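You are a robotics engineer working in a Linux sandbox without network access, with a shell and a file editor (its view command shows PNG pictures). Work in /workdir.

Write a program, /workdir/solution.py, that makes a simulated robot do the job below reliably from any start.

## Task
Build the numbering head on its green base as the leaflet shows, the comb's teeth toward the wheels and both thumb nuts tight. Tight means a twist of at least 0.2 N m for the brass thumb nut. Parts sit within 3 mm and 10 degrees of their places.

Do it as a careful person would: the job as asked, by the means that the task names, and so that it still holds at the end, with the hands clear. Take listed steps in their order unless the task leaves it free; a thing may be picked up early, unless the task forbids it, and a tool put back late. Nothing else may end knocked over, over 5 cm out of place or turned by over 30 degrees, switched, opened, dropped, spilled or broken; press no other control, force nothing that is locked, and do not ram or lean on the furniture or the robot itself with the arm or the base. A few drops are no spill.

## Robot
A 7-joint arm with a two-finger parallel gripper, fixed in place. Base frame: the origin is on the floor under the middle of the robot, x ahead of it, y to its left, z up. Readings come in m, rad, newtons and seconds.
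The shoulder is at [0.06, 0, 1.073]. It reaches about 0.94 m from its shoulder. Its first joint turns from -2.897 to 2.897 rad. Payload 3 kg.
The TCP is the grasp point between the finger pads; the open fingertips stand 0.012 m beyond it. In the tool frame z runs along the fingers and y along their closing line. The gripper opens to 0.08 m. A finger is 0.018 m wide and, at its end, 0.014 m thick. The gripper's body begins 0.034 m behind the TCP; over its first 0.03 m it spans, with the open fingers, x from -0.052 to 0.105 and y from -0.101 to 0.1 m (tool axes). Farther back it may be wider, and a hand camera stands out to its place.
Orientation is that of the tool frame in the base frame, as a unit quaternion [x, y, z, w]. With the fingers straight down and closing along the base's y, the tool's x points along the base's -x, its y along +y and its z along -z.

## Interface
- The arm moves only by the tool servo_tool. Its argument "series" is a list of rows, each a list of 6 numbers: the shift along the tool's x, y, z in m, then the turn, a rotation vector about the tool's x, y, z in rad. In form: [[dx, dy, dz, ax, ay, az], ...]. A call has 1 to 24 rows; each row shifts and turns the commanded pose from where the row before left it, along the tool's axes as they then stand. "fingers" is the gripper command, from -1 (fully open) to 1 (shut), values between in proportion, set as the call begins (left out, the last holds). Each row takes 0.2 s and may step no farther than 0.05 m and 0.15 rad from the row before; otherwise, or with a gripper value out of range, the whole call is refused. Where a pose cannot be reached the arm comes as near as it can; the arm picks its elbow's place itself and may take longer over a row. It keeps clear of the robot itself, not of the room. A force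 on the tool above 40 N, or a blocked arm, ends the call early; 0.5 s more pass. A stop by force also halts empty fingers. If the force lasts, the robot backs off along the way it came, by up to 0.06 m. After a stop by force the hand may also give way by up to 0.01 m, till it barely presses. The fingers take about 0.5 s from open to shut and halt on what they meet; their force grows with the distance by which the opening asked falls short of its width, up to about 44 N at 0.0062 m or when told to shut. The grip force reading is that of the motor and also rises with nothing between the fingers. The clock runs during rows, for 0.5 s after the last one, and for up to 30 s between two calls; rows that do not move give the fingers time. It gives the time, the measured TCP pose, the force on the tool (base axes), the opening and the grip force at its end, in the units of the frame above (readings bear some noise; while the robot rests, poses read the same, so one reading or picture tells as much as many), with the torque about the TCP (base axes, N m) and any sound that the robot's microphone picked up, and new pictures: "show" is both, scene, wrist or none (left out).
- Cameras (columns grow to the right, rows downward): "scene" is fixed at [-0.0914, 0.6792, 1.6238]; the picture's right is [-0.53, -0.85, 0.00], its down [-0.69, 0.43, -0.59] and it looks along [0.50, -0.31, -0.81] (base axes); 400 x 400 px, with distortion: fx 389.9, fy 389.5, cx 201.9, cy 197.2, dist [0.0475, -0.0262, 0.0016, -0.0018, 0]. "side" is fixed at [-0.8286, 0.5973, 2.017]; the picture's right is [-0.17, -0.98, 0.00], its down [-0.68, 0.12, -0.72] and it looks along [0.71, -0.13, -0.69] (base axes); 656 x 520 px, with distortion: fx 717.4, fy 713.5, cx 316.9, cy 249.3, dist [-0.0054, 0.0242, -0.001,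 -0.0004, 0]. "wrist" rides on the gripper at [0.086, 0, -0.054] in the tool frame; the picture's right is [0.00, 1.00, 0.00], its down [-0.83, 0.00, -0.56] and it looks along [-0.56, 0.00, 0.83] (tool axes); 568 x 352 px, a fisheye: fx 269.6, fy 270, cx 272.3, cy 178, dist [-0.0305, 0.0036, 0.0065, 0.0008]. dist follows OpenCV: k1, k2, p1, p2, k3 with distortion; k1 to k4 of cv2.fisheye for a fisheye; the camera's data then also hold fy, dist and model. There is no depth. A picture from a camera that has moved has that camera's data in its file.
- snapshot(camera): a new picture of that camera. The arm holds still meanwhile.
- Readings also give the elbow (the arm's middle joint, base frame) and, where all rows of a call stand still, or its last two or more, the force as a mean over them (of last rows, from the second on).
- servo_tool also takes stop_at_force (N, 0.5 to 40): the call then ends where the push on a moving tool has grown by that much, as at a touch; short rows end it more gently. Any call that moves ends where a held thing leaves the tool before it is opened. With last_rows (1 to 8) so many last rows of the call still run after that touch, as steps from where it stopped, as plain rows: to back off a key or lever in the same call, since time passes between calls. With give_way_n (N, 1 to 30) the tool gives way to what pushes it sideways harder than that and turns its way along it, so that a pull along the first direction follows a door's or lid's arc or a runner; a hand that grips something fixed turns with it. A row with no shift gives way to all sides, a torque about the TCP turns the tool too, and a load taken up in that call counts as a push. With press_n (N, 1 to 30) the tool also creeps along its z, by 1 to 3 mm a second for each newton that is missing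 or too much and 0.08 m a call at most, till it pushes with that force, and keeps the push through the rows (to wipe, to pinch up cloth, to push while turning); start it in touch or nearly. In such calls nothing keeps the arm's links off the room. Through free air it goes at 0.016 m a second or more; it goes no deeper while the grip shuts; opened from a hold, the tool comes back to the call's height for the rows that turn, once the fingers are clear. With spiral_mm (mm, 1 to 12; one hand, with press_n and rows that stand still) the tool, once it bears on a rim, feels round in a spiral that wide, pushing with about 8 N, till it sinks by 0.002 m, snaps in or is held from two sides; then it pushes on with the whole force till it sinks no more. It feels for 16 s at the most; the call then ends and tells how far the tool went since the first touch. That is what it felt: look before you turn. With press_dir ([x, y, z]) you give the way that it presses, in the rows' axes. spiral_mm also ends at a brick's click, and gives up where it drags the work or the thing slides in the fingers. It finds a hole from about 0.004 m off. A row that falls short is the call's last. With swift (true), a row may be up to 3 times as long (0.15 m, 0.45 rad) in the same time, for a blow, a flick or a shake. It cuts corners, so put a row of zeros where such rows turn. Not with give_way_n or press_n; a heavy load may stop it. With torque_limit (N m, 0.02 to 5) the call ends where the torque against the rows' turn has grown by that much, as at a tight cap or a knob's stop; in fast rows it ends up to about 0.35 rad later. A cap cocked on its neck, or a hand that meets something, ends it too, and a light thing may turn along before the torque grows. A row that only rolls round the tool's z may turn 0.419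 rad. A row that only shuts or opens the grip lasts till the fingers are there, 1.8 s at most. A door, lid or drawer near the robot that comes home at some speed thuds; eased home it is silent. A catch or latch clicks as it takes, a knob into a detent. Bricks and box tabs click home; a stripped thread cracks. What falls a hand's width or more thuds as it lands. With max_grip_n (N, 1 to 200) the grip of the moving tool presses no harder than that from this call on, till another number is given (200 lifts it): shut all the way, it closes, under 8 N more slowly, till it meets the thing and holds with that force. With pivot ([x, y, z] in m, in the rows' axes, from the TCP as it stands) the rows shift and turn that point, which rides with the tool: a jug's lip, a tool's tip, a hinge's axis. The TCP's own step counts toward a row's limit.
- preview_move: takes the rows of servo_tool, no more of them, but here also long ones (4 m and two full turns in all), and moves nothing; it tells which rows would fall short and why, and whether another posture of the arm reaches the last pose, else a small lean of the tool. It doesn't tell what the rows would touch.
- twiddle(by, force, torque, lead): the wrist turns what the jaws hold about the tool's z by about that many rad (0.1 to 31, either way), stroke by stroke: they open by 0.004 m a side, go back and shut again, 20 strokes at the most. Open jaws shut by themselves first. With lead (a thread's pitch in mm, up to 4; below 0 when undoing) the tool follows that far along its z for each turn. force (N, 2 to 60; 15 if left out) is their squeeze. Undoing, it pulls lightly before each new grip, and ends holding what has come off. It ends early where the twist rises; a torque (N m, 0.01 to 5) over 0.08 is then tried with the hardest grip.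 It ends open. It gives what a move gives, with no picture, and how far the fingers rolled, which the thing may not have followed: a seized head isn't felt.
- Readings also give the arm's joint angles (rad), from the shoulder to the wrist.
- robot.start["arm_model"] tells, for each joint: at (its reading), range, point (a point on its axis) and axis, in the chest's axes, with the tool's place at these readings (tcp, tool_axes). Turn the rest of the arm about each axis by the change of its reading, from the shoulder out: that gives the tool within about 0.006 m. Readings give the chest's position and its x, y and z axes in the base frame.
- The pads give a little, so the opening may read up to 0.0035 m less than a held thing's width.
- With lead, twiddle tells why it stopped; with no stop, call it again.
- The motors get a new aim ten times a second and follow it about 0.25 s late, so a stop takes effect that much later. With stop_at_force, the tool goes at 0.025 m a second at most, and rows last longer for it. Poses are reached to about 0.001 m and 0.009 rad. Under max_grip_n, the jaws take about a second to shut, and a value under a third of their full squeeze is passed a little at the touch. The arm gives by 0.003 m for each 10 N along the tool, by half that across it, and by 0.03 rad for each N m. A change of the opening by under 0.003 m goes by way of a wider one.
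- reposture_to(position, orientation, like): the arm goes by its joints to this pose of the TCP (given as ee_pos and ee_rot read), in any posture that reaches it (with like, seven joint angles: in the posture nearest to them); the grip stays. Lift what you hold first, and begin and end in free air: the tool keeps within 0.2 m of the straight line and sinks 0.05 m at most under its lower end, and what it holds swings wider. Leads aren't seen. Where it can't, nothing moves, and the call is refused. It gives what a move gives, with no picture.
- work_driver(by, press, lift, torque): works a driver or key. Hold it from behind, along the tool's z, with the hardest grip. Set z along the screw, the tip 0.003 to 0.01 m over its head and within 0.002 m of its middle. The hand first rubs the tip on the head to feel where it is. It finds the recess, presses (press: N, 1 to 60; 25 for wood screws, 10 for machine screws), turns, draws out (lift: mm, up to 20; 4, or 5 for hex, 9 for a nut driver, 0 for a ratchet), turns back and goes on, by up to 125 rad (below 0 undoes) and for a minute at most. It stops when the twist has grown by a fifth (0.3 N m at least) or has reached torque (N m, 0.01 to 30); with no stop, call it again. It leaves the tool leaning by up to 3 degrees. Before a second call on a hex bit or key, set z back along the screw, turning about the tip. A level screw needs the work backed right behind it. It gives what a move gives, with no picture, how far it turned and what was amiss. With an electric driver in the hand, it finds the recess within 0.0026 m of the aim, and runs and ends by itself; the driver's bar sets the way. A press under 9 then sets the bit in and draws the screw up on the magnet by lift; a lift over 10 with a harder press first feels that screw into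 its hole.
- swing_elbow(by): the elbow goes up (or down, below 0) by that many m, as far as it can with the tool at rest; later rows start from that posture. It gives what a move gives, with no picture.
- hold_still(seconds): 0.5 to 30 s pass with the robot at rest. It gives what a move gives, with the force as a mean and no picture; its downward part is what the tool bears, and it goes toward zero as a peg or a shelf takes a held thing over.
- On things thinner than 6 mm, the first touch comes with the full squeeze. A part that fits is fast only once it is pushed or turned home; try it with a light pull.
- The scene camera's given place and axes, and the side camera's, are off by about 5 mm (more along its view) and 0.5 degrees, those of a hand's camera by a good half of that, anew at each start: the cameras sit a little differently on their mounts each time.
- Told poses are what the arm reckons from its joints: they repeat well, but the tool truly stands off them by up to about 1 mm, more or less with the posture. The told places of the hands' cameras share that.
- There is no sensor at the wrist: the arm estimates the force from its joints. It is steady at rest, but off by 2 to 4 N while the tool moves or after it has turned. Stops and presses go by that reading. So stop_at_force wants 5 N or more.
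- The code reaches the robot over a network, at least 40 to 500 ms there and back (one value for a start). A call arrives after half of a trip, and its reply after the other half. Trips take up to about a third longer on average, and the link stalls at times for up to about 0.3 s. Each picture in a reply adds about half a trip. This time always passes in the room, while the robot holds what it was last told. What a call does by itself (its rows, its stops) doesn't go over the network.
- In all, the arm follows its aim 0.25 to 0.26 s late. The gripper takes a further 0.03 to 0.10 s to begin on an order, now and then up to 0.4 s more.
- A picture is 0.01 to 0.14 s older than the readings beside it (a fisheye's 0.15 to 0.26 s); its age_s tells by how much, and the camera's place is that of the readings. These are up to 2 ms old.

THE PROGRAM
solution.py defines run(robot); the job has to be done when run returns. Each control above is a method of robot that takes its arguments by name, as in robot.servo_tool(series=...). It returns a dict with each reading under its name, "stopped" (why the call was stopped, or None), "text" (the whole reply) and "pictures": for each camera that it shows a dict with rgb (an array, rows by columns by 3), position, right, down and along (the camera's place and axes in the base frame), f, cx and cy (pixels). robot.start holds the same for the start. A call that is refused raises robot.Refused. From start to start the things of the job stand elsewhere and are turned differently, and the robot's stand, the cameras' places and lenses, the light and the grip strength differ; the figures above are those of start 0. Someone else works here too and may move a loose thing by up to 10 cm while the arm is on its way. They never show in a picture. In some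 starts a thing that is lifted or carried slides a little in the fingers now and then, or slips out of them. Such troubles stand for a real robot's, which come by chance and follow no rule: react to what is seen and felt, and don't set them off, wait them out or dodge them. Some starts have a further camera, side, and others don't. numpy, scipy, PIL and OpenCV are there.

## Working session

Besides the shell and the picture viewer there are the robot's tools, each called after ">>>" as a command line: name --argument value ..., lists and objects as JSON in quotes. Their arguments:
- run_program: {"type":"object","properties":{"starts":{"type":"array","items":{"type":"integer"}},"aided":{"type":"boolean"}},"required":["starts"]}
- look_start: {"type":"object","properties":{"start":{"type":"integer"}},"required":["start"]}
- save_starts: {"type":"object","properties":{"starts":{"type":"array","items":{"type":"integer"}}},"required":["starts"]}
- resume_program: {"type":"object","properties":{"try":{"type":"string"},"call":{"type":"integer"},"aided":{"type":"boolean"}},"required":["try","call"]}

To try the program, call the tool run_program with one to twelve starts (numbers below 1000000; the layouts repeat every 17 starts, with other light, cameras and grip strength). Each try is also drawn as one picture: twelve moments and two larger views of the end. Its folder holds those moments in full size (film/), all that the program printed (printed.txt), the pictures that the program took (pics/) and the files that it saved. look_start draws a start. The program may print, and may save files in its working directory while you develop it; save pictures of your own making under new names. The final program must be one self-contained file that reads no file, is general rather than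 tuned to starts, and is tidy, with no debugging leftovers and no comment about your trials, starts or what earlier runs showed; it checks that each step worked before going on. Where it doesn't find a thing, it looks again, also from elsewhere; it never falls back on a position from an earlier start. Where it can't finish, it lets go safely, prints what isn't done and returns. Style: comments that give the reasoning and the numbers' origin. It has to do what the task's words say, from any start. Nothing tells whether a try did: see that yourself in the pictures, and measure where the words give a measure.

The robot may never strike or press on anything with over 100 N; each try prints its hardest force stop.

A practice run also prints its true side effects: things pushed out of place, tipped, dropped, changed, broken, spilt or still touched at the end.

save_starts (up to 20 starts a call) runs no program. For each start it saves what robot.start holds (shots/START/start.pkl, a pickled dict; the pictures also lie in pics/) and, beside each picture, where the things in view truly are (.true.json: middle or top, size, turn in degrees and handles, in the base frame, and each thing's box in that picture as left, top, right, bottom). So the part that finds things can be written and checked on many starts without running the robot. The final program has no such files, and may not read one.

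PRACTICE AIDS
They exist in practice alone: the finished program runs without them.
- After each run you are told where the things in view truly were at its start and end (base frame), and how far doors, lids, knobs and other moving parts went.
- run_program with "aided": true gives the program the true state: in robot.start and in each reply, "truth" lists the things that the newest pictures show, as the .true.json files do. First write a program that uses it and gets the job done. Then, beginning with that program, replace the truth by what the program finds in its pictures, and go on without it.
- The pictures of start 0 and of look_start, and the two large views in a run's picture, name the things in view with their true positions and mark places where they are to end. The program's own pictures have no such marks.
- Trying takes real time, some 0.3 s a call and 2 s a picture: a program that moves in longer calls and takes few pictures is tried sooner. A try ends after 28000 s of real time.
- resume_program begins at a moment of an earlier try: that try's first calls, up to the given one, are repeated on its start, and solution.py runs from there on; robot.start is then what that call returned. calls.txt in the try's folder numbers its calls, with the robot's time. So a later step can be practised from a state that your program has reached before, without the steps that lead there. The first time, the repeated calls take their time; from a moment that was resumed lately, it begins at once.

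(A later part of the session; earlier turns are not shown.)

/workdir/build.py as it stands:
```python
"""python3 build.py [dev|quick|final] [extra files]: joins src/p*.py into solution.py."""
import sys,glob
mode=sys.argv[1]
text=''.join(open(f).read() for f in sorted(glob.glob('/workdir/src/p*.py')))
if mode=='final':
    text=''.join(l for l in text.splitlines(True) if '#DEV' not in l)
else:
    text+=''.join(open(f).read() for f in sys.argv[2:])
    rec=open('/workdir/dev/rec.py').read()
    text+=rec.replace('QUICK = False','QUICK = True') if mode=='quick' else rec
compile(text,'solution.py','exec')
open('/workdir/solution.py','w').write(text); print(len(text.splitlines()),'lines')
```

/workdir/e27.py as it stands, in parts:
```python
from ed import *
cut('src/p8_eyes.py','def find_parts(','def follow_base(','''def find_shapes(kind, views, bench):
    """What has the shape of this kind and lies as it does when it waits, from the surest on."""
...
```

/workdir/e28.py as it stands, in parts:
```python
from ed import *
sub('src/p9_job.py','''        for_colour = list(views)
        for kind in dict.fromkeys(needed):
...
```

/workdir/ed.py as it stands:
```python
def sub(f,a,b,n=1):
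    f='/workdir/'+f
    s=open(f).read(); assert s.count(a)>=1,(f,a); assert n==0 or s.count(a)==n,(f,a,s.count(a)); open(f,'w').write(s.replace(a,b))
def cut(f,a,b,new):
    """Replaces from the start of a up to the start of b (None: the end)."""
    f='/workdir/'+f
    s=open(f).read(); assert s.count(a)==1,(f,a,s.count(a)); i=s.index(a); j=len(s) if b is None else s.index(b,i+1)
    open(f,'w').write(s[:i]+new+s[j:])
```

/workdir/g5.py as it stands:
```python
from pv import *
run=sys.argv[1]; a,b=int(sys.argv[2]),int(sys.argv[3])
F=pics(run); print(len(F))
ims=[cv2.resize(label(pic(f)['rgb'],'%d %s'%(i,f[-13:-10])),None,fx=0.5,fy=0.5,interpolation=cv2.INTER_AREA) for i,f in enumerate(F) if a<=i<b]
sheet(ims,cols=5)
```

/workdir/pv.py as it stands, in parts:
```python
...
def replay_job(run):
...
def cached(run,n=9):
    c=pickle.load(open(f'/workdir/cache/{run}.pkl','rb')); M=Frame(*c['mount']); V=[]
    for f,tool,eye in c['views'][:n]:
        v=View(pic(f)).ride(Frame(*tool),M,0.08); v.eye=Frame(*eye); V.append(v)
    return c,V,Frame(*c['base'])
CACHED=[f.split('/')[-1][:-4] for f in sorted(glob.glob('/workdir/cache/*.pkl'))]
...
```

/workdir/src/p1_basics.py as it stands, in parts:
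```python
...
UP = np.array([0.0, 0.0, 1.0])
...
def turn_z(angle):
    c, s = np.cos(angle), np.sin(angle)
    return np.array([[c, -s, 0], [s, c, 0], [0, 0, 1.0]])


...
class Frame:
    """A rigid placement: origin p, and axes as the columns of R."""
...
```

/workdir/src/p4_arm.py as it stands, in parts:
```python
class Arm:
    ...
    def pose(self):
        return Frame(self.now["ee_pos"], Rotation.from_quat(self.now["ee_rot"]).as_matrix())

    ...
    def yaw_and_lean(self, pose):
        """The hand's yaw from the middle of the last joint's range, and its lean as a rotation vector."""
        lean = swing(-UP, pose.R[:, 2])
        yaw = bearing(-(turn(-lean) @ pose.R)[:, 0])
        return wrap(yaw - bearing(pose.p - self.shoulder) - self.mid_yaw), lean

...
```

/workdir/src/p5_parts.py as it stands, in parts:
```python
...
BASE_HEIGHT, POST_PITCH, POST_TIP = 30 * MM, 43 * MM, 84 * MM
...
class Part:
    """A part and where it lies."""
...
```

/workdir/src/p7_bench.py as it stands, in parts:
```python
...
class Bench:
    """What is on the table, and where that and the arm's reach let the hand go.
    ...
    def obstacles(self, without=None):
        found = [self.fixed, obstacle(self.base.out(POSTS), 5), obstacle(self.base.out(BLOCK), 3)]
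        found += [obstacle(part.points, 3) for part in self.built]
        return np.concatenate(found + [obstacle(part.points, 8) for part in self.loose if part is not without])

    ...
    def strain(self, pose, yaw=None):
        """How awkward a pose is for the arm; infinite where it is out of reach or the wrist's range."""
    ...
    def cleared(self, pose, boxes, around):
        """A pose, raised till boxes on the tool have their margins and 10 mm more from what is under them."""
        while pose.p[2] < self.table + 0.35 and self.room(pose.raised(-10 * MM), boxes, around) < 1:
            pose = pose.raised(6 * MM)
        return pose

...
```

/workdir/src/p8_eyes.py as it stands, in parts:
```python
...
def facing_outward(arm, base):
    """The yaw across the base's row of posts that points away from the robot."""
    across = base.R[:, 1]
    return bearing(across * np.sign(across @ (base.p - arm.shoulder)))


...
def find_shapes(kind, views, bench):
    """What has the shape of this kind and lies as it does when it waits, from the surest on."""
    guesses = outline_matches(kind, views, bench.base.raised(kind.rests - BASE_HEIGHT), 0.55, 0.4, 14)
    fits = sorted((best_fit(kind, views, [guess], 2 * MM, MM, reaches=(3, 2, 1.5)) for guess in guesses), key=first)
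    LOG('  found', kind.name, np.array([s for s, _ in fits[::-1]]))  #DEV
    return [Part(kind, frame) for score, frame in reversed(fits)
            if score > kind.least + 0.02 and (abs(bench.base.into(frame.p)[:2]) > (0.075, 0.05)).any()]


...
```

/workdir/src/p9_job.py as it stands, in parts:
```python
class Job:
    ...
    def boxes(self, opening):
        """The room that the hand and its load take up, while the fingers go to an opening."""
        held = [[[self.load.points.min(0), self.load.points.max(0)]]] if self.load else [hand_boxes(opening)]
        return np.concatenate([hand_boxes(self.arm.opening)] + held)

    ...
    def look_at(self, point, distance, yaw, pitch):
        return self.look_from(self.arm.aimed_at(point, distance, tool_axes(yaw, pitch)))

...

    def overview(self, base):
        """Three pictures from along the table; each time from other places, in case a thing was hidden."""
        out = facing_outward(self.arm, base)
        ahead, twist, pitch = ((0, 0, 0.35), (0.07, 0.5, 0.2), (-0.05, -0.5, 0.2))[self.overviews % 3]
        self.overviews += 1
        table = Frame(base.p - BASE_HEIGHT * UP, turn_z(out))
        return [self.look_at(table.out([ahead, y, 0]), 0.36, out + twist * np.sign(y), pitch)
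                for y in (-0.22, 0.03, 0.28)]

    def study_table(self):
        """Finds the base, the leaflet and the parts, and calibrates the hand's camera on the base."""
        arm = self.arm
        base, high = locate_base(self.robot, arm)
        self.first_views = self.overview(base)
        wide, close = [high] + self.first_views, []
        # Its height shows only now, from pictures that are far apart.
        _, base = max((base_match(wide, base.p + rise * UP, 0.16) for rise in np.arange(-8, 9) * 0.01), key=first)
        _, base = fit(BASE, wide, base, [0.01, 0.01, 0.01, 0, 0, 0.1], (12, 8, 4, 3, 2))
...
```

>>> run_program --starts '[1006,1014,200,201,202,203,204,205,206,207,208,209]' --aided true

```text
start 1006: the program ran to its end; ended at 71 s after 32 calls; force stops 0; side effects: none; picture: runs/034_start1006/film.png
truly, at the start (base frame, m): black ratchet middle [0.491, 0.319, 0.763], turned -45.0 degrees; steel number wheel middle [0.192, 0.772, 0.765], turned -51.0 degrees; black ratchet middle [0.536, 0.274, 0.763], turned -32.0 degrees; steel number wheel middle [0.236, 0.717, 0.765], turned 21.0 degrees; black ratchet middle [0.582, 0.229, 0.763], turned -19.0 degrees; steel number wheel middle [0.28, 0.662, 0.765], turned 93.0 degrees; black ratchet middle [0.536, 0.364, 0.763], turned -6.0 degrees; steel number wheel middle [0.247, 0.815, 0.765], turned 165.0 degrees; black ratchet middle [0.582, 0.319, 0.763], turned 7.0 degrees; steel number wheel middle [0.334, 0.706, 0.765], turned -123.0 degrees; brass letter wheel middle [0.291, 0.761, 0.765], turned -51.0 degrees; blue pawl comb middle [0.48, 0.657, 0.775], turned 142.0 degrees; brass sleeve middle [0.113, 0.714, 0.775], turned -13.0 degrees; red top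 plate middle [0.653, 0.401, 0.759], turned -29.0 degrees; brass thumb nut middle [0.528, 0.158, 0.747], turned -17.0 degrees; brass thumb nut middle [0.818, 0.392, 0.747], turned -128.0 degrees
truly, at the end (base frame, m): black ratchet middle [0.491, 0.319, 0.763], turned -45.0 degrees; steel number wheel middle [0.192, 0.772, 0.765], turned -51.0 degrees; black ratchet middle [0.536, 0.274, 0.763], turned -32.0 degrees; steel number wheel middle [0.236, 0.717, 0.765], turned 21.0 degrees; black ratchet middle [0.582, 0.229, 0.763], turned -19.0 degrees; steel number wheel middle [0.28, 0.662, 0.765], turned 93.0 degrees; black ratchet middle [0.536, 0.364, 0.763], turned -6.0 degrees; steel number wheel middle [0.247, 0.815, 0.765], turned 165.0 degrees; black ratchet middle [0.582, 0.319, 0.763], turned 7.0 degrees; steel number wheel middle [0.334, 0.706, 0.765], turned -123.0 degrees; brass letter wheel middle [0.291, 0.761, 0.765], turned -51.0 degrees; blue pawl comb middle [0.48, 0.657, 0.775], turned 142.0 degrees; brass sleeve middle [0.113, 0.714, 0.775], turned -13.0 degrees; red top plate middle [0.653, 0.401, 0.759], turned -29.0 degrees; brass thumb nut middle [0.528, 0.158, 0.747], turned -17.0 degrees; numbering head base middle [0.437, 0.536, 0.797], turned -45.0 degrees
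16 bad [] looks 15 burnt [0.04, 0.1, 0.06] ratchet 53.0

start 1014: the program ran to its end; ended at 114 s after 46 calls; force stops 0; side effects: none; picture: runs/034_start1014/film.png
truly, at the start (base frame, m): black ratchet middle [0.428, 0.214, 0.763], turned -56.0 degrees; steel number wheel middle [0.181, 0.676, 0.765], turned -62.0 degrees; black ratchet middle [0.463, 0.161, 0.763], turned -43.0 degrees; steel number wheel middle [0.214, 0.615, 0.765], turned 10.0 degrees; black ratchet middle [0.499, 0.108, 0.763], turned -30.0 degrees; steel number wheel middle [0.247, 0.553, 0.765], turned 82.0 degrees; black ratchet middle [0.481, 0.25, 0.763], turned -17.0 degrees; steel number wheel middle [0.242, 0.71, 0.765], turned 154.0 degrees; black ratchet middle [0.516, 0.197, 0.763], turned -4.0 degrees; steel number wheel middle [0.308, 0.586, 0.765], turned -134.0 degrees; brass letter wheel middle [0.275, 0.648, 0.765], turned -62.0 degrees; blue pawl comb middle [0.124, 0.449, 0.775], turned 27.0 degrees; brass sleeve middle [0.486, 0.495, 0.775], turned 135.0 degrees; red top plate middle [0.567, 0.284, 0.759], turned -41.0 degrees; brass thumb nut middle [0.282, 0.288, 0.747], turned -147.0 degrees; brass thumb nut middle [0.641, 0.094, 0.747], turned 57.0 degrees
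truly, at the end (base frame, m): black ratchet middle [0.428, 0.214, 0.763], turned -56.0 degrees; steel number wheel middle [0.181, 0.676, 0.765], turned -62.0 degrees; black ratchet middle [0.463, 0.161, 0.763], turned -43.0 degrees; steel number wheel middle [0.214, 0.615, 0.765], turned 10.0 degrees; black ratchet middle [0.499, 0.108, 0.763], turned -30.0 degrees; steel number wheel middle [0.247, 0.553, 0.765], turned 82.0 degrees; black ratchet middle [0.481, 0.25, 0.763], turned -17.0 degrees; steel number wheel middle [0.242, 0.71, 0.765], turned 154.0 degrees; black ratchet middle [0.516, 0.197, 0.763], turned -4.0 degrees; steel number wheel middle [0.308, 0.586, 0.765], turned -134.0 degrees; brass letter wheel middle [0.275, 0.648, 0.765], turned -62.0 degrees; blue pawl comb middle [0.124, 0.449, 0.775], turned 27.0 degrees; brass sleeve middle [0.486, 0.495, 0.775], turned 135.0 degrees; red top plate middle [0.567, 0.284, 0.759], turned -41.0 degrees; brass thumb nut middle [0.282, 0.288, 0.747], turned -147.0 degrees; brass thumb nut middle [0.641, 0.094, 0.747], turned 57.0 degrees
16 bad [] looks 21 burnt [0.02, 0.04, 0.09] ratchet 44.0

start 200: the program ran to its end; ended at 63 s after 25 calls; force stops 0; side effects: none; picture: runs/034_start200/film.png
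truly, at the start (base frame, m): black ratchet middle [0.414, 0.239, 0.763], turned -33.0 degrees; steel number wheel middle [0.105, 0.704, 0.765], turned -73.0 degrees; black ratchet middle [0.467, 0.204, 0.763], turned -20.0 degrees; steel number wheel middle [0.125, 0.637, 0.765], turned -1.0 degrees; black ratchet middle [0.521, 0.168, 0.763], turned -7.0 degrees; steel number wheel middle [0.146, 0.57, 0.765], turned 71.0 degrees; black ratchet middle [0.449, 0.292, 0.763], turned 6.0 degrees; steel number wheel middle [0.172, 0.725, 0.765], turned 143.0 degrees; black ratchet middle [0.503, 0.257, 0.763], turned 19.0 degrees; steel number wheel middle [0.213, 0.591, 0.765], turned -145.0 degrees; brass letter wheel middle [0.192, 0.658, 0.765], turned -73.0 degrees; blue pawl comb middle [0.393, 0.697, 0.775], turned -22.0 degrees; brass sleeve middle [0.276, 0.534, 0.775], turned 62.0 degrees; red top plate middle [0.58, 0.37, 0.759], turned -84.0 degrees; brass thumb nut middle [0.649, 0.158, 0.747], turned -124.0 degrees; brass thumb nut middle [0.402, 0.347, 0.747], turned 69.0 degrees
truly, at the end (base frame, m): black ratchet middle [0.414, 0.239, 0.763], turned -33.0 degrees; steel number wheel middle [0.105, 0.704, 0.765], turned -73.0 degrees; black ratchet middle [0.467, 0.204, 0.763], turned -20.0 degrees; steel number wheel middle [0.125, 0.637, 0.765], turned -1.0 degrees; black ratchet middle [0.521, 0.168, 0.763], turned -7.0 degrees; steel number wheel middle [0.146, 0.57, 0.765], turned 71.0 degrees; black ratchet middle [0.449, 0.292, 0.763], turned 6.0 degrees; steel number wheel middle [0.172, 0.725, 0.765], turned 143.0 degrees; black ratchet middle [0.503, 0.257, 0.763], turned 19.0 degrees; steel number wheel middle [0.213, 0.591, 0.765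], turned -145.0 degrees; brass letter wheel middle [0.192, 0.658, 0.765], turned -73.0 degrees; blue pawl comb middle [0.393, 0.697, 0.775], turned -22.0 degrees; brass sleeve middle [0.276, 0.534, 0.775], turned 62.0 degrees; red top plate middle [0.58, 0.37, 0.759], turned -84.0 degrees; brass thumb nut middle [0.649, 0.158, 0.747], turned -124.0 degrees; brass thumb nut middle [0.402, 0.347, 0.747], turned 69.0 degrees
16 bad [] looks 12 burnt [0.0, 0.0, 0.0] ratchet 40.0

start 201: the program ran to its end; ended at 53 s after 25 calls; force stops 0; side effects: none; picture: runs/034_start201/film.png
truly, at the start (base frame, m): black ratchet middle [0.397, 0.353, 0.763], turned -39.0 degrees; steel number wheel middle [0.022, 0.679, 0.765], turned -39.0 degrees; black ratchet middle [0.446, 0.313, 0.763], turned -26.0 degrees; steel number wheel middle [0.076, 0.635, 0.765], turned 33.0 degrees; black ratchet middle [0.496, 0.273, 0.763], turned -13.0 degrees; steel number wheel middle [0.131, 0.591, 0.765], turned 105.0 degrees; black ratchet middle [0.437, 0.403, 0.763], turned 0.0 degrees; steel number wheel middle [0.066, 0.733, 0.765], turned 177.0 degrees; black ratchet middle [0.487, 0.363, 0.763], turned 13.0 degrees; steel number wheel middle [0.175, 0.645, 0.765], turned -111.0 degrees; brass letter wheel middle [0.121, 0.689, 0.765], turned -39.0 degrees; blue pawl comb middle [0.276, 0.695, 0.775], turned 56.0 degrees; brass sleeve middle [0.386, 0.718, 0.775], turned -151.0 degrees; red top plate middle [0.546, 0.454, 0.759], turned -42.0 degrees; brass thumb nut middle [0.43, 0.659, 0.747], turned 146.0 degrees; brass thumb nut middle [0.585, 0.262, 0.747], turned 161.0 degrees
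truly, at the end (base frame, m): black ratchet middle [0.397, 0.353, 0.763], turned -39.0 degrees; steel number wheel middle [0.022, 0.679, 0.765], turned -39.0 degrees; black ratchet middle [0.446, 0.313, 0.763], turned -26.0 degrees; steel number wheel middle [0.076, 0.635, 0.765], turned 33.0 degrees; black ratchet middle [0.496, 0.273, 0.763], turned -13.0 degrees; steel number wheel middle [0.131, 0.591, 0.765], turned 105.0 degrees; black ratchet middle [0.437, 0.403, 0.763], turned 0.0 degrees; steel number wheel middle [0.066, 0.733, 0.765], turned 177.0 degrees; black ratchet middle [0.487, 0.363, 0.763], turned 13.0 degrees; steel number wheel middle [0.175, 0.645, 0.765], turned -111.0 degrees; brass letter wheel middle [0.121, 0.689, 0.765], turned -39.0 degrees; blue pawl comb middle [0.276, 0.695, 0.775], turned 56.0 degrees; brass sleeve middle [0.386, 0.718, 0.775], turned -151.0 degrees; red top plate middle [0.546, 0.454, 0.759], turned -42.0 degrees; brass thumb nut middle [0.43, 0.659, 0.747], turned 146.0 degrees; brass thumb nut middle [0.585, 0.262, 0.747], turned 161.0 degrees
16 bad [] looks 12 burnt [0.0, 0.0, 0.0] ratchet 32.0

start 202: the program ran to its end; ended at 64 s after 25 calls; force stops 0; side effects: none; picture: runs/034_start202/film.png
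truly, at the start (base frame, m): black ratchet middle [0.499, 0.358, 0.763], turned -73.0 degrees; steel number wheel middle [0.136, 0.727, 0.765], turned -48.0 degrees; black ratchet middle [0.517, 0.297, 0.763], turned -60.0 degrees; steel number wheel middle [0.183, 0.675, 0.765], turned 24.0 degrees; black ratchet middle [0.536, 0.236, 0.763], turned -47.0 degrees; steel number wheel middle [0.23, 0.623, 0.765], turned 96.0 degrees; black ratchet middle [0.56, 0.377, 0.763], turned -34.0 degrees; steel number wheel middle [0.189, 0.774, 0.765], turned 168.0 degrees; black ratchet middle [0.579, 0.315, 0.763], turned -21.0 degrees; steel number wheel middle [0.282, 0.669, 0.765], turned -120.0 degrees; brass letter wheel middle [0.235, 0.722, 0.765], turned -48.0 degrees; blue pawl comb middle [0.168, 0.53, 0.775], turned -9.0 degrees; brass sleeve middle [0.34, 0.84, 0.775], turned -153.0 degrees; red top plate middle [0.648, 0.434, 0.759], turned -51.0 degrees; brass thumb nut middle [0.826, 0.26, 0.747], turned -76.0 degrees; brass thumb nut middle [0.721, 0.33, 0.747], turned -121.0 degrees
truly, at the end (base frame, m): black ratchet middle [0.499, 0.358, 0.763], turned -73.0 degrees; steel number wheel middle [0.136, 0.727, 0.765], turned -48.0 degrees; black ratchet middle [0.517, 0.297, 0.763], turned -60.0 degrees; steel number wheel middle [0.183, 0.675, 0.765], turned 24.0 degrees; black ratchet middle [0.536, 0.236, 0.763], turned -47.0 degrees; steel number wheel middle [0.23, 0.623, 0.765], turned 96.0 degrees; black ratchet middle [0.56, 0.377, 0.763], turned -34.0 degrees; steel number wheel middle [0.189, 0.774, 0.765], turned 168.0 degrees; black ratchet middle [0.579, 0.315, 0.763], turned -21.0 degrees; steel number wheel middle [0.282, 0.669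, 0.765], turned -120.0 degrees; brass letter wheel middle [0.235, 0.722, 0.765], turned -48.0 degrees; blue pawl comb middle [0.168, 0.53, 0.775], turned -9.0 degrees; brass sleeve middle [0.34, 0.84, 0.775], turned -153.0 degrees; red top plate middle [0.648, 0.434, 0.759], turned -51.0 degrees; brass thumb nut middle [0.826, 0.26, 0.747], turned -76.0 degrees; brass thumb nut middle [0.721, 0.33, 0.747], turned -121.0 degrees
16 bad [] looks 12 burnt [0.0, 0.0, 0.11] ratchet 47.0

start 203: the program ran to its end; ended at 52 s after 25 calls; force stops 0; side effects: none; picture: runs/034_start203/film.png
truly, at the start (base frame, m): black ratchet middle [0.5, 0.148, 0.763], turned -36.0 degrees; steel number wheel middle [0.13, 0.519, 0.765], turned -36.0 degrees; black ratchet middle [0.552, 0.11, 0.763], turned -23.0 degrees; steel number wheel middle [0.186, 0.479, 0.765], turned 36.0 degrees; black ratchet middle [0.603, 0.072, 0.763], turned -10.0 degrees; steel number wheel middle [0.243, 0.438, 0.765], turned 108.0 degrees; black ratchet middle [0.538, 0.2, 0.763], turned 3.0 degrees; steel number wheel middle [0.17, 0.576, 0.765], turned -180.0 degrees; black ratchet middle [0.59, 0.162, 0.763], turned 16.0 degrees; steel number wheel middle [0.284, 0.495, 0.765], turned -108.0 degrees; brass letter wheel middle [0.227, 0.535, 0.765], turned -36.0 degrees; blue pawl comb middle [0.293, 0.733, 0.775], turned 159.0 degrees; brass sleeve middle [0.281, 0.622, 0.775], turned -99.0 degrees; red top plate middle [0.638, 0.297, 0.759], turned -37.0 degrees; brass thumb nut middle [0.367, 0.276, 0.747], turned -60.0 degrees; brass thumb nut middle [0.521, 0.023, 0.747], turned 29.0 degrees
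truly, at the end (base frame, m): black ratchet middle [0.5, 0.148, 0.763], turned -36.0 degrees; steel number wheel middle [0.13, 0.519, 0.765], turned -36.0 degrees; black ratchet middle [0.552, 0.11, 0.763], turned -23.0 degrees; steel number wheel middle [0.186, 0.479, 0.765], turned 36.0 degrees; black ratchet middle [0.603, 0.072, 0.763], turned -10.0 degrees; steel number wheel middle [0.243, 0.438, 0.765], turned 108.0 degrees; black ratchet middle [0.538, 0.2, 0.763], turned 3.0 degrees; steel number wheel middle [0.17, 0.576, 0.765], turned -180.0 degrees; black ratchet middle [0.59, 0.162, 0.763], turned 16.0 degrees; steel number wheel middle [0.284, 0.495, 0.765], turned -108.0 degrees; brass letter wheel middle [0.227, 0.535, 0.765], turned -36.0 degrees; blue pawl comb middle [0.293, 0.733, 0.775], turned 159.0 degrees; brass sleeve middle [0.281, 0.622, 0.775], turned -99.0 degrees; red top plate middle [0.638, 0.297, 0.759], turned -37.0 degrees; brass thumb nut middle [0.367, 0.276, 0.747], turned -60.0 degrees; brass thumb nut middle [0.521, 0.023, 0.747], turned 29.0 degrees
16 bad [] looks 12 burnt [0.0, 0.0, 0.01] ratchet 45.0

start 204: the program ran to its end; ended at 53 s after 25 calls; force stops 0; side effects: none; picture: runs/034_start204/film.png
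truly, at the start (base frame, m): black ratchet middle [0.469, 0.184, 0.763], turned -34.0 degrees; steel number wheel middle [0.116, 0.5, 0.765], turned -22.0 degrees; black ratchet middle [0.522, 0.147, 0.763], turned -21.0 degrees; steel number wheel middle [0.181, 0.475, 0.765], turned 50.0 degrees; black ratchet middle [0.575, 0.111, 0.763], turned -8.0 degrees; steel number wheel middle [0.246, 0.449, 0.765], turned 122.0 degrees; black ratchet middle [0.505, 0.236, 0.763], turned 5.0 degrees; steel number wheel middle [0.141, 0.566, 0.765], turned -166.0 degrees; black ratchet middle [0.558, 0.2, 0.763], turned 18.0 degrees; steel number wheel middle [0.271, 0.514, 0.765], turned -94.0 degrees; brass letter wheel middle [0.206, 0.54, 0.765], turned -22.0 degrees; blue pawl comb middle [0.425, 0.75, 0.775], turned 95.0 degrees; brass sleeve middle [0.361, 0.338, 0.775], turned 53.0 degrees; red top plate middle [0.619, 0.316, 0.759], turned -53.0 degrees; brass thumb nut middle [0.478, 0.072, 0.747], turned -31.0 degrees; brass thumb nut middle [0.698, 0.245, 0.747], turned -7.0 degrees
truly, at the end (base frame, m): black ratchet middle [0.469, 0.184, 0.763], turned -34.0 degrees; steel number wheel middle [0.116, 0.5, 0.765], turned -22.0 degrees; black ratchet middle [0.522, 0.147, 0.763], turned -21.0 degrees; steel number wheel middle [0.181, 0.475, 0.765], turned 50.0 degrees; black ratchet middle [0.575, 0.111, 0.763], turned -8.0 degrees; steel number wheel middle [0.246, 0.449, 0.765], turned 122.0 degrees; black ratchet middle [0.505, 0.236, 0.763], turned 5.0 degrees; steel number wheel middle [0.141, 0.566, 0.765], turned -166.0 degrees; black ratchet middle [0.558, 0.2, 0.763], turned 18.0 degrees; steel number wheel middle [0.271, 0.514, 0.765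], turned -94.0 degrees; brass letter wheel middle [0.206, 0.54, 0.765], turned -22.0 degrees; blue pawl comb middle [0.425, 0.75, 0.775], turned 95.0 degrees; brass sleeve middle [0.361, 0.338, 0.775], turned 53.0 degrees; red top plate middle [0.619, 0.316, 0.759], turned -53.0 degrees; brass thumb nut middle [0.478, 0.072, 0.747], turned -31.0 degrees; brass thumb nut middle [0.698, 0.245, 0.747], turned -7.0 degrees
16 bad [] looks 12 burnt [0.0, 0.0, 0.0] ratchet 48.0

start 205: the program ran to its end; ended at 53 s after 25 calls; force stops 0; side effects: none; picture: runs/034_start205/film.png
truly, at the start (base frame, m): black ratchet middle [0.356, 0.367, 0.763], turned -55.0 degrees; steel number wheel middle [0.07, 0.82, 0.765], turned -76.0 degrees; black ratchet middle [0.393, 0.315, 0.763], turned -42.0 degrees; steel number wheel middle [0.087, 0.752, 0.765], turned -4.0 degrees; black ratchet middle [0.43, 0.263, 0.763], turned -29.0 degrees; steel number wheel middle [0.105, 0.684, 0.765], turned 68.0 degrees; black ratchet middle [0.409, 0.404, 0.763], turned -16.0 degrees; steel number wheel middle [0.138, 0.837, 0.765], turned 140.0 degrees; black ratchet middle [0.446, 0.352, 0.763], turned -3.0 degrees; steel number wheel middle [0.173, 0.701, 0.765], turned -148.0 degrees; brass letter wheel middle [0.155, 0.769, 0.765], turned -76.0 degrees; blue pawl comb middle [0.423, 0.623, 0.775], turned 56.0 degrees; brass sleeve middle [0.231, 0.51, 0.775], turned -111.0 degrees; red top plate middle [0.528, 0.438, 0.759], turned -42.0 degrees; brass thumb nut middle [0.631, 0.477, 0.747], turned -35.0 degrees; brass thumb nut middle [0.486, 0.596, 0.747], turned 133.0 degrees
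truly, at the end (base frame, m): black ratchet middle [0.356, 0.367, 0.763], turned -55.0 degrees; steel number wheel middle [0.07, 0.82, 0.765], turned -76.0 degrees; black ratchet middle [0.393, 0.315, 0.763], turned -42.0 degrees; steel number wheel middle [0.087, 0.752, 0.765], turned -4.0 degrees; black ratchet middle [0.43, 0.263, 0.763], turned -29.0 degrees; steel number wheel middle [0.105, 0.684, 0.765], turned 68.0 degrees; black ratchet middle [0.409, 0.404, 0.763], turned -16.0 degrees; steel number wheel middle [0.138, 0.837, 0.765], turned 140.0 degrees; black ratchet middle [0.446, 0.352, 0.763], turned -3.0 degrees; steel number wheel middle [0.173, 0.701, 0.765], turned -148.0 degrees; brass letter wheel middle [0.155, 0.769, 0.765], turned -76.0 degrees; blue pawl comb middle [0.423, 0.623, 0.775], turned 56.0 degrees; brass sleeve middle [0.231, 0.51, 0.775], turned -111.0 degrees; red top plate middle [0.528, 0.438, 0.759], turned -42.0 degrees; brass thumb nut middle [0.631, 0.477, 0.747], turned -35.0 degrees; brass thumb nut middle [0.486, 0.596, 0.747], turned 133.0 degrees
16 bad [] looks 12 burnt [0.0, 0.0, 0.01] ratchet 50.0

start 206: the program ran to its end; ended at 55 s after 25 calls; force stops 0; side effects: none; picture: runs/034_start206/film.png
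truly, at the start (base frame, m): black ratchet middle [0.53, 0.225, 0.763], turned -24.0 degrees; steel number wheel middle [0.257, 0.595, 0.765], turned -47.0 degrees; black ratchet middle [0.589, 0.198, 0.763], turned -11.0 degrees; steel number wheel middle [0.305, 0.544, 0.765], turned 25.0 degrees; black ratchet middle [0.647, 0.172, 0.763], turned 2.0 degrees; steel number wheel middle [0.353, 0.493, 0.765], turned 97.0 degrees; black ratchet middle [0.557, 0.283, 0.763], turned 15.0 degrees; steel number wheel middle [0.308, 0.643, 0.765], turned 169.0 degrees; black ratchet middle [0.615, 0.257, 0.763], turned 28.0 degrees; steel number wheel middle [0.404, 0.541, 0.765], turned -119.0 degrees; brass letter wheel middle [0.356, 0.592, 0.765], turned -47.0 degrees; blue pawl comb middle [0.159, 0.6, 0.775], turned -13.0 degrees; brass sleeve middle [0.474, 0.602, 0.775], turned 5.0 degrees; red top plate middle [0.692, 0.377, 0.759], turned -32.0 degrees; brass thumb nut middle [0.775, 0.403, 0.747], turned 156.0 degrees; brass thumb nut middle [0.695, 0.101, 0.747], turned 21.0 degrees
truly, at the end (base frame, m): black ratchet middle [0.53, 0.225, 0.763], turned -24.0 degrees; steel number wheel middle [0.257, 0.595, 0.765], turned -47.0 degrees; black ratchet middle [0.589, 0.198, 0.763], turned -11.0 degrees; steel number wheel middle [0.305, 0.544, 0.765], turned 25.0 degrees; black ratchet middle [0.647, 0.172, 0.763], turned 2.0 degrees; steel number wheel middle [0.353, 0.493, 0.765], turned 97.0 degrees; black ratchet middle [0.557, 0.283, 0.763], turned 15.0 degrees; steel number wheel middle [0.308, 0.643, 0.765], turned 169.0 degrees; black ratchet middle [0.615, 0.257, 0.763], turned 28.0 degrees; steel number wheel middle [0.404, 0.541, 0.765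], turned -119.0 degrees; brass letter wheel middle [0.356, 0.592, 0.765], turned -47.0 degrees; blue pawl comb middle [0.159, 0.6, 0.775], turned -13.0 degrees; brass sleeve middle [0.474, 0.602, 0.775], turned 5.0 degrees; red top plate middle [0.692, 0.377, 0.759], turned -32.0 degrees; brass thumb nut middle [0.775, 0.403, 0.747], turned 156.0 degrees; brass thumb nut middle [0.695, 0.101, 0.747], turned 21.0 degrees
16 bad [] looks 12 burnt [0.0, 0.0, 0.0] ratchet 37.0

start 207: the program ran to its end; ended at 78 s after 32 calls; force stops 0; side effects: none; picture: runs/034_start207/film.png
truly, at the start (base frame, m): black ratchet middle [0.491, 0.319, 0.763], turned -45.0 degrees; steel number wheel middle [0.192, 0.772, 0.765], turned -51.0 degrees; black ratchet middle [0.536, 0.274, 0.763], turned -32.0 degrees; steel number wheel middle [0.236, 0.717, 0.765], turned 21.0 degrees; black ratchet middle [0.582, 0.229, 0.763], turned -19.0 degrees; steel number wheel middle [0.28, 0.662, 0.765], turned 93.0 degrees; black ratchet middle [0.536, 0.364, 0.763], turned -6.0 degrees; steel number wheel middle [0.247, 0.815, 0.765], turned 165.0 degrees; black ratchet middle [0.582, 0.319, 0.763], turned 7.0 degrees; steel number wheel middle [0.334, 0.706, 0.765], turned -123.0 degrees; brass letter wheel middle [0.291, 0.761, 0.765], turned -51.0 degrees; blue pawl comb middle [0.48, 0.657, 0.775], turned 142.0 degrees; brass sleeve middle [0.113, 0.714, 0.775], turned -13.0 degrees; red top plate middle [0.653, 0.401, 0.759], turned -29.0 degrees; brass thumb nut middle [0.528, 0.158, 0.747], turned -17.0 degrees; brass thumb nut middle [0.818, 0.392, 0.747], turned -128.0 degrees
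truly, at the end (base frame, m): black ratchet middle [0.491, 0.319, 0.763], turned -45.0 degrees; steel number wheel middle [0.192, 0.772, 0.765], turned -51.0 degrees; black ratchet middle [0.536, 0.274, 0.763], turned -32.0 degrees; steel number wheel middle [0.236, 0.717, 0.765], turned 21.0 degrees; black ratchet middle [0.582, 0.229, 0.763], turned -19.0 degrees; steel number wheel middle [0.28, 0.662, 0.765], turned 93.0 degrees; black ratchet middle [0.536, 0.364, 0.763], turned -6.0 degrees; steel number wheel middle [0.247, 0.815, 0.765], turned 165.0 degrees; black ratchet middle [0.582, 0.319, 0.763], turned 7.0 degrees; steel number wheel middle [0.334, 0.706, 0.765], turned -123.0 degrees; brass letter wheel middle [0.291, 0.761, 0.765], turned -51.0 degrees; blue pawl comb middle [0.48, 0.657, 0.775], turned 142.0 degrees; brass sleeve middle [0.113, 0.714, 0.775], turned -13.0 degrees; red top plate middle [0.653, 0.401, 0.759], turned -29.0 degrees; brass thumb nut middle [0.528, 0.158, 0.747], turned -17.0 degrees; brass thumb nut middle [0.818, 0.392, 0.747], turned -128.0 degrees
16 bad [] looks 15 burnt [0.02, 0.04, 0.11] ratchet 45.0

start 208: the program ran to its end; ended at 144 s after 59 calls; force stops 0; side effects: none; picture: runs/034_start208/film.png
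truly, at the start (base frame, m): black ratchet middle [0.53, 0.256, 0.763], turned -24.0 degrees; steel number wheel middle [0.279, 0.747, 0.765], turned -73.0 degrees; black ratchet middle [0.589, 0.23, 0.763], turned -11.0 degrees; steel number wheel middle [0.299, 0.68, 0.765], turned -1.0 degrees; black ratchet middle [0.647, 0.204, 0.763], turned 2.0 degrees; steel number wheel middle [0.32, 0.614, 0.765], turned 71.0 degrees; black ratchet middle [0.556, 0.314, 0.763], turned 15.0 degrees; steel number wheel middle [0.345, 0.768, 0.765], turned 143.0 degrees; black ratchet middle [0.614, 0.289, 0.763], turned 28.0 degrees; steel number wheel middle [0.387, 0.634, 0.765], turned -145.0 degrees; brass letter wheel middle [0.366, 0.701, 0.765], turned -73.0 degrees; blue pawl comb middle [0.529, 0.607, 0.775], turned -51.0 degrees; brass sleeve middle [0.159, 0.612, 0.775], turned 44.0 degrees; red top plate middle [0.662, 0.423, 0.759], turned -47.0 degrees; brass thumb nut middle [0.707, 0.465, 0.747], turned 163.0 degrees; brass thumb nut middle [0.793, 0.431, 0.747], turned 75.0 degrees
truly, at the end (base frame, m): black ratchet middle [0.53, 0.256, 0.763], turned -24.0 degrees; steel number wheel middle [0.279, 0.747, 0.765], turned -73.0 degrees; black ratchet middle [0.589, 0.23, 0.763], turned -11.0 degrees; steel number wheel middle [0.299, 0.68, 0.765], turned -1.0 degrees; black ratchet middle [0.647, 0.204, 0.763], turned 2.0 degrees; steel number wheel middle [0.32, 0.614, 0.765], turned 71.0 degrees; black ratchet middle [0.556, 0.314, 0.763], turned 15.0 degrees; steel number wheel middle [0.345, 0.768, 0.765], turned 143.0 degrees; black ratchet middle [0.614, 0.289, 0.763], turned 28.0 degrees; steel number wheel middle [0.387, 0.634, 0.765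], turned -145.0 degrees; brass letter wheel middle [0.366, 0.701, 0.765], turned -73.0 degrees; blue pawl comb middle [0.529, 0.607, 0.775], turned -51.0 degrees; brass sleeve middle [0.159, 0.612, 0.775], turned 44.0 degrees; red top plate middle [0.662, 0.423, 0.759], turned -47.0 degrees; brass thumb nut middle [0.707, 0.465, 0.747], turned 163.0 degrees; brass thumb nut middle [0.793, 0.431, 0.747], turned 75.0 degrees
16 bad [] looks 27 burnt [0.08, 0.16, 0.23] ratchet 63.0

start 209: the program ran to its end; ended at 52 s after 25 calls; force stops 0; side effects: none; picture: runs/034_start209/film.png
truly, at the start (base frame, m): black ratchet middle [0.372, 0.334, 0.763], turned -49.0 degrees; steel number wheel middle [0.022, 0.629, 0.765], turned -22.0 degrees; black ratchet middle [0.414, 0.286, 0.763], turned -36.0 degrees; steel number wheel middle [0.087, 0.603, 0.765], turned 50.0 degrees; black ratchet middle [0.456, 0.238, 0.763], turned -23.0 degrees; steel number wheel middle [0.152, 0.577, 0.765], turned 122.0 degrees; black ratchet middle [0.42, 0.376, 0.763], turned -10.0 degrees; steel number wheel middle [0.048, 0.694, 0.765], turned -166.0 degrees; black ratchet middle [0.462, 0.328, 0.763], turned 3.0 degrees; steel number wheel middle [0.178, 0.642, 0.765], turned -94.0 degrees; brass letter wheel middle [0.113, 0.668, 0.765], turned -22.0 degrees; blue pawl comb middle [0.374, 0.592, 0.775], turned -128.0 degrees; brass sleeve middle [0.305, 0.662, 0.775], turned 134.0 degrees; red top plate middle [0.551, 0.405, 0.759], turned -45.0 degrees; brass thumb nut middle [0.604, 0.241, 0.747], turned 39.0 degrees; brass thumb nut middle [0.646, 0.47, 0.747], turned -171.0 degrees
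truly, at the end (base frame, m): black ratchet middle [0.372, 0.334, 0.763], turned -49.0 degrees; steel number wheel middle [0.022, 0.629, 0.765], turned -22.0 degrees; black ratchet middle [0.414, 0.286, 0.763], turned -36.0 degrees; steel number wheel middle [0.087, 0.603, 0.765], turned 50.0 degrees; black ratchet middle [0.456, 0.238, 0.763], turned -23.0 degrees; steel number wheel middle [0.152, 0.577, 0.765], turned 122.0 degrees; black ratchet middle [0.42, 0.376, 0.763], turned -10.0 degrees; steel number wheel middle [0.048, 0.694, 0.765], turned -166.0 degrees; black ratchet middle [0.462, 0.328, 0.763], turned 3.0 degrees; steel number wheel middle [0.178, 0.642, 0.765], turned -94.0 degrees; brass letter wheel middle [0.113, 0.668, 0.765], turned -22.0 degrees; blue pawl comb middle [0.374, 0.592, 0.775], turned -128.0 degrees; brass sleeve middle [0.305, 0.662, 0.775], turned 134.0 degrees; red top plate middle [0.551, 0.405, 0.759], turned -45.0 degrees; brass thumb nut middle [0.604, 0.241, 0.747], turned 39.0 degrees; brass thumb nut middle [0.646, 0.47, 0.747], turned -171.0 degrees
16 bad [] looks 12 burnt [0.01, 0.01, 0.19] ratchet 36.0
```

```bash
cd /workdir; cat runs/034_start208/dev.txt runs/034_start1014/dev.txt | cut -c1-220; python3 g5.py 034_start208 1 31
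```

```text
base 0.17175810039043427 [0.47 0.49 0.77]
calibrated [472.22 500.8  769.43] [ 88.88   0.31 -58.47] [0.75 0.69 0.72 0.66 0.71 0.8  0.76 0.71 0.65]
leaflet [ 0.   -0.28  0.1 ] [-0.54 -0.68  0.5 ]
  found black ratchet [0.49 0.48 0.47 0.46 0.46 0.25 0.25 0.25 0.24 0.22 0.2  0.19 0.18 0.17]
  found steel wheel [0.65 0.64 0.55 0.52 0.45 0.43 0.32 0.31 0.31 0.31 0.29 0.24 0.21 0.19]
  found brass wheel [0.65 0.64 0.55 0.52 0.45 0.43 0.32 0.31 0.31 0.31 0.29 0.24 0.21 0.19]
  found sleeve [0.78 0.45 0.23 0.22 0.22 0.2  0.19 0.19 0.17 0.16 0.16 0.14 0.14 0.12]
  found comb [0.64 0.41 0.21 0.21 0.2  0.16 0.15 0.14 0.14 0.14 0.13 0.13 0.12 0.12]
  found top plate [0.67 0.5  0.5  0.47 0.47 0.38 0.38 0.37 0.37 0.36 0.36 0.36 0.35 0.33]
  found thumb nut [0.73 0.73 0.4  0.32 0.3  0.3  0.27 0.27 0.27 0.26 0.25 0.25 0.18 0.16]
  teeth [0.18 0.64 0.14 0.1 ] err [-0.5 -0.4  0.6] tilt 0 dyaw -1
stock [('tchet', 530, 255, 763), ('tchet', 588, 230, 762), ('tchet', 555, 314, 763), ('tchet', 647, 204, 763), ('tchet', 614, 288, 763), ('wheel', 320, 613, 765), ('wheel', 386, 634, 765), ('wheel', 299, 680, 765), ('whe
  found steel wheel [0.74 0.64 0.62 0.56 0.51 0.28 0.26 0.26 0.24 0.19 0.18 0.18 0.17 0.15]
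stock [('tchet', 530, 255, 763), ('tchet', 588, 230, 762), ('tchet', 555, 314, 763), ('tchet', 647, 204, 763), ('tchet', 614, 288, 763), ('wheel', 320, 613, 765), ('wheel', 386, 634, 765), ('wheel', 299, 680, 765), ('whe
END t 143.7 cpu 12
base 0.20762063562870026 [0.4  0.43 0.77]
calibrated [402.6  430.1  769.65] [ 86.15  -0.27 -57.9 ] [0.74 0.75 0.7  0.55 0.65 0.78 0.76 0.78 0.7 ]
leaflet [-0.01 -0.27  0.1 ] [-0.51 -0.71  0.49]
  found black ratchet [0.51 0.49 0.47 0.45 0.43 0.28 0.22 0.22 0.2  0.2  0.19 0.19 0.16 0.16]
  found steel wheel [0.72 0.71 0.67 0.6  0.55 0.55 0.32 0.27 0.26 0.25 0.23 0.2  0.17 0.17]
  found brass wheel [0.72 0.71 0.67 0.6  0.55 0.55 0.32 0.27 0.26 0.25 0.23 0.2  0.17 0.17]
  found sleeve [0.87 0.44 0.31 0.23 0.23 0.2  0.16 0.16 0.15 0.15 0.14 0.13 0.12 0.11]
  found comb [0.65 0.42 0.25 0.22 0.19 0.19 0.19 0.18 0.17 0.16 0.15 0.14 0.11 0.11]
  found top plate [0.74 0.51 0.5  0.47 0.44 0.44 0.37 0.37 0.36 0.28 0.23 0.21 0.21 0.21]
  found thumb nut [0.76 0.74 0.32 0.32 0.32 0.29 0.28 0.27 0.25 0.25 0.2  0.18 0.17 0.16]
  teeth [0.07 0.06 0.48 0.04] err [0.3 0.6 1.1] tilt 0 dyaw -0
stock [('tchet', 429, 214, 762), ('tchet', 464, 161, 762), ('tchet', 500, 107, 763), ('tchet', 482, 249, 762), ('tchet', 517, 196, 762), ('wheel', 247, 553, 765), ('wheel', 214, 615, 765), ('wheel', 309, 586, 765), ('whe
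END t 113.3 cpu 11
28
```

View /workdir/view/a.png

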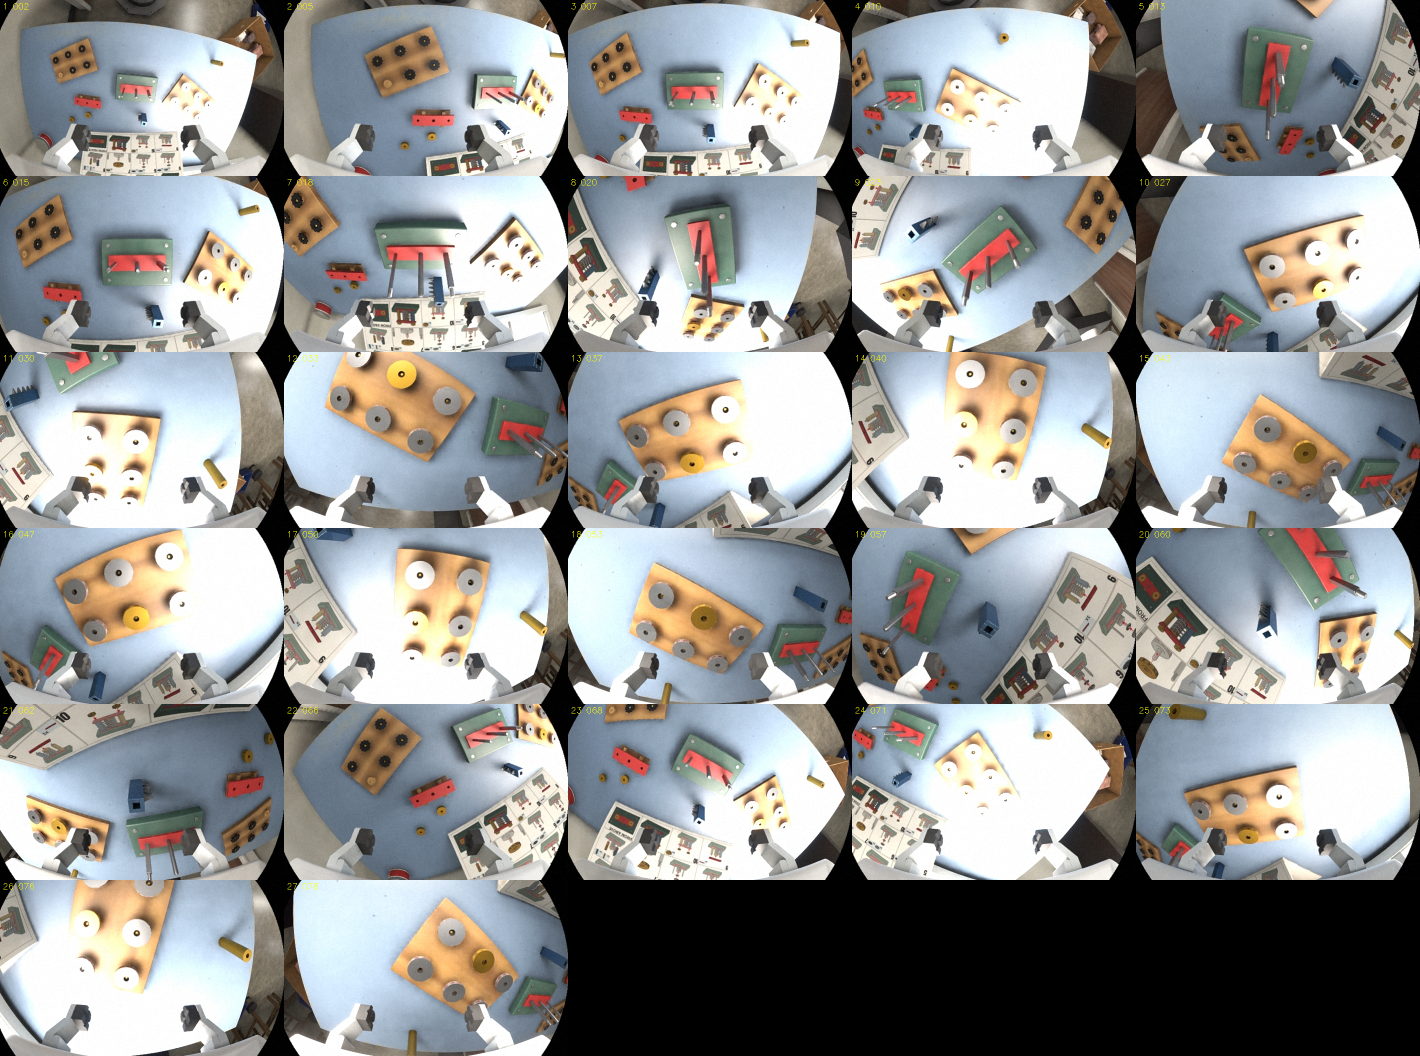

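```bash
cd /workdir; cat > e29.py <<'E'
from ed import *
sub('src/p8_eyes.py','''    return [Part(kind, frame) for score, frame in reversed(fits)
            if score > kind.least + 0.02 and (abs''','''    # From afar and in glare, less of a part is borne out; clutter gets up to 0.28.
    return [Part(kind, frame) for score, frame in reversed(fits)
            if score > max(kind.least - 0.06, 0.28) and (abs''')
cut('src/p9_job.py','    def overview(','    def study_table(','''    def overview(self, base):
        """Three pictures from along the table; each time from other places, in case a thing was hidden or in glare."""
        ways = [(0, (0, 0, 0), 0.35), (-0.05, (0.5, -0.5, -0.5), 0.2), (0.07, (-0.5, 0.5, 0.5), 0.2)]
        if self.bench:
            # The look back from the far side has to wait till the leaflet's place is known.
            ways.insert(1, (0, (2.0, 2.4, 2.8), 0.1))
        ahead, twists, pitch = ways[self.overviews % len(ways)]
        self.overviews += 1
        out = facing_outward(self.arm, base)
        table = Frame(base.p - BASE_HEIGHT * UP, turn_z(out))
        return [self.look_at(table.out([ahead, y, 0]), 0.36, out + twist, pitch)
                for y, twist in zip((-0.22, 0.03, 0.28), twists)]

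''')
E
python3 e29.py; cat > g10.py <<'E'
from pv import *
for run in CACHED[::3]:
    job=replay_job(run); c,V,B=cached(run,1); b=job.bench=Bench.__new__(Bench); job.arm.mount=Frame(*c['mount'])
    b.arm,b.base,b.fixed,b.loose,b.built=job.arm,B,c['fixed'],[],[]; b.table,b.tips=B.p[2]-BASE_HEIGHT,B.p[2]+POST_TIP
    job.overviews=1; out=[]
    def look_from(pose):
        q=b.cleared(pose,job.boxes(0.08),b.obstacles()); out.append('%.2f %.2f up%.0f'%(job.arm.yaw_and_lean(q)[0],b.strain(q),(q.p[2]-pose.p[2])*1e3))
    job.look_from=look_from; job.overview(B); print(run,out, job.arm.mid_yaw)
E
python3 g10.py
```

```text
026_start170 ['1.67 0.22 up0', '1.64 0.22 up0', '1.61 0.22 up0'] 0.7854000000000001
026_start186 ['1.68 0.22 up0', '1.65 0.22 up0', '1.63 0.22 up0'] 0.7854000000000001
028_start173 ['1.48 0.21 up0', '1.49 0.21 up0', '1.55 0.22 up0'] 0.7854000000000001
028_start176 ['1.58 0.22 up0', '1.57 0.22 up0', '1.59 0.22 up0'] 0.7854000000000001
030_start179 ['1.38 0.21 up0', '1.30 0.20 up0', '1.34 0.21 up0'] 0.7854000000000001
030_start183 ['1.50 0.21 up0', '1.49 0.21 up0', '1.52 0.22 up0'] 0.7854000000000001
030_start191 ['1.55 0.22 up0', '1.57 0.22 up0', '1.61 0.22 up0'] 0.7854000000000001
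032_start1004 ['1.35 0.21 up0', '1.34 0.21 up0', '1.41 0.21 up0'] 0.7854000000000001
032_start1007 ['1.55 0.22 up0', '1.57 0.22 up0', '1.61 0.22 up0'] 0.7854000000000001
032_start1010 ['1.56 0.22 up0', '1.46 0.21 up0', '1.44 0.21 up0'] 0.7854000000000001
032_start1013 ['1.64 0.22 up0', '1.56 0.22 up0', '1.52 0.22 up0'] 0.7854000000000001
```

```bash
cd /workdir; python3 build.py dev
```

```text
1930 lines
```

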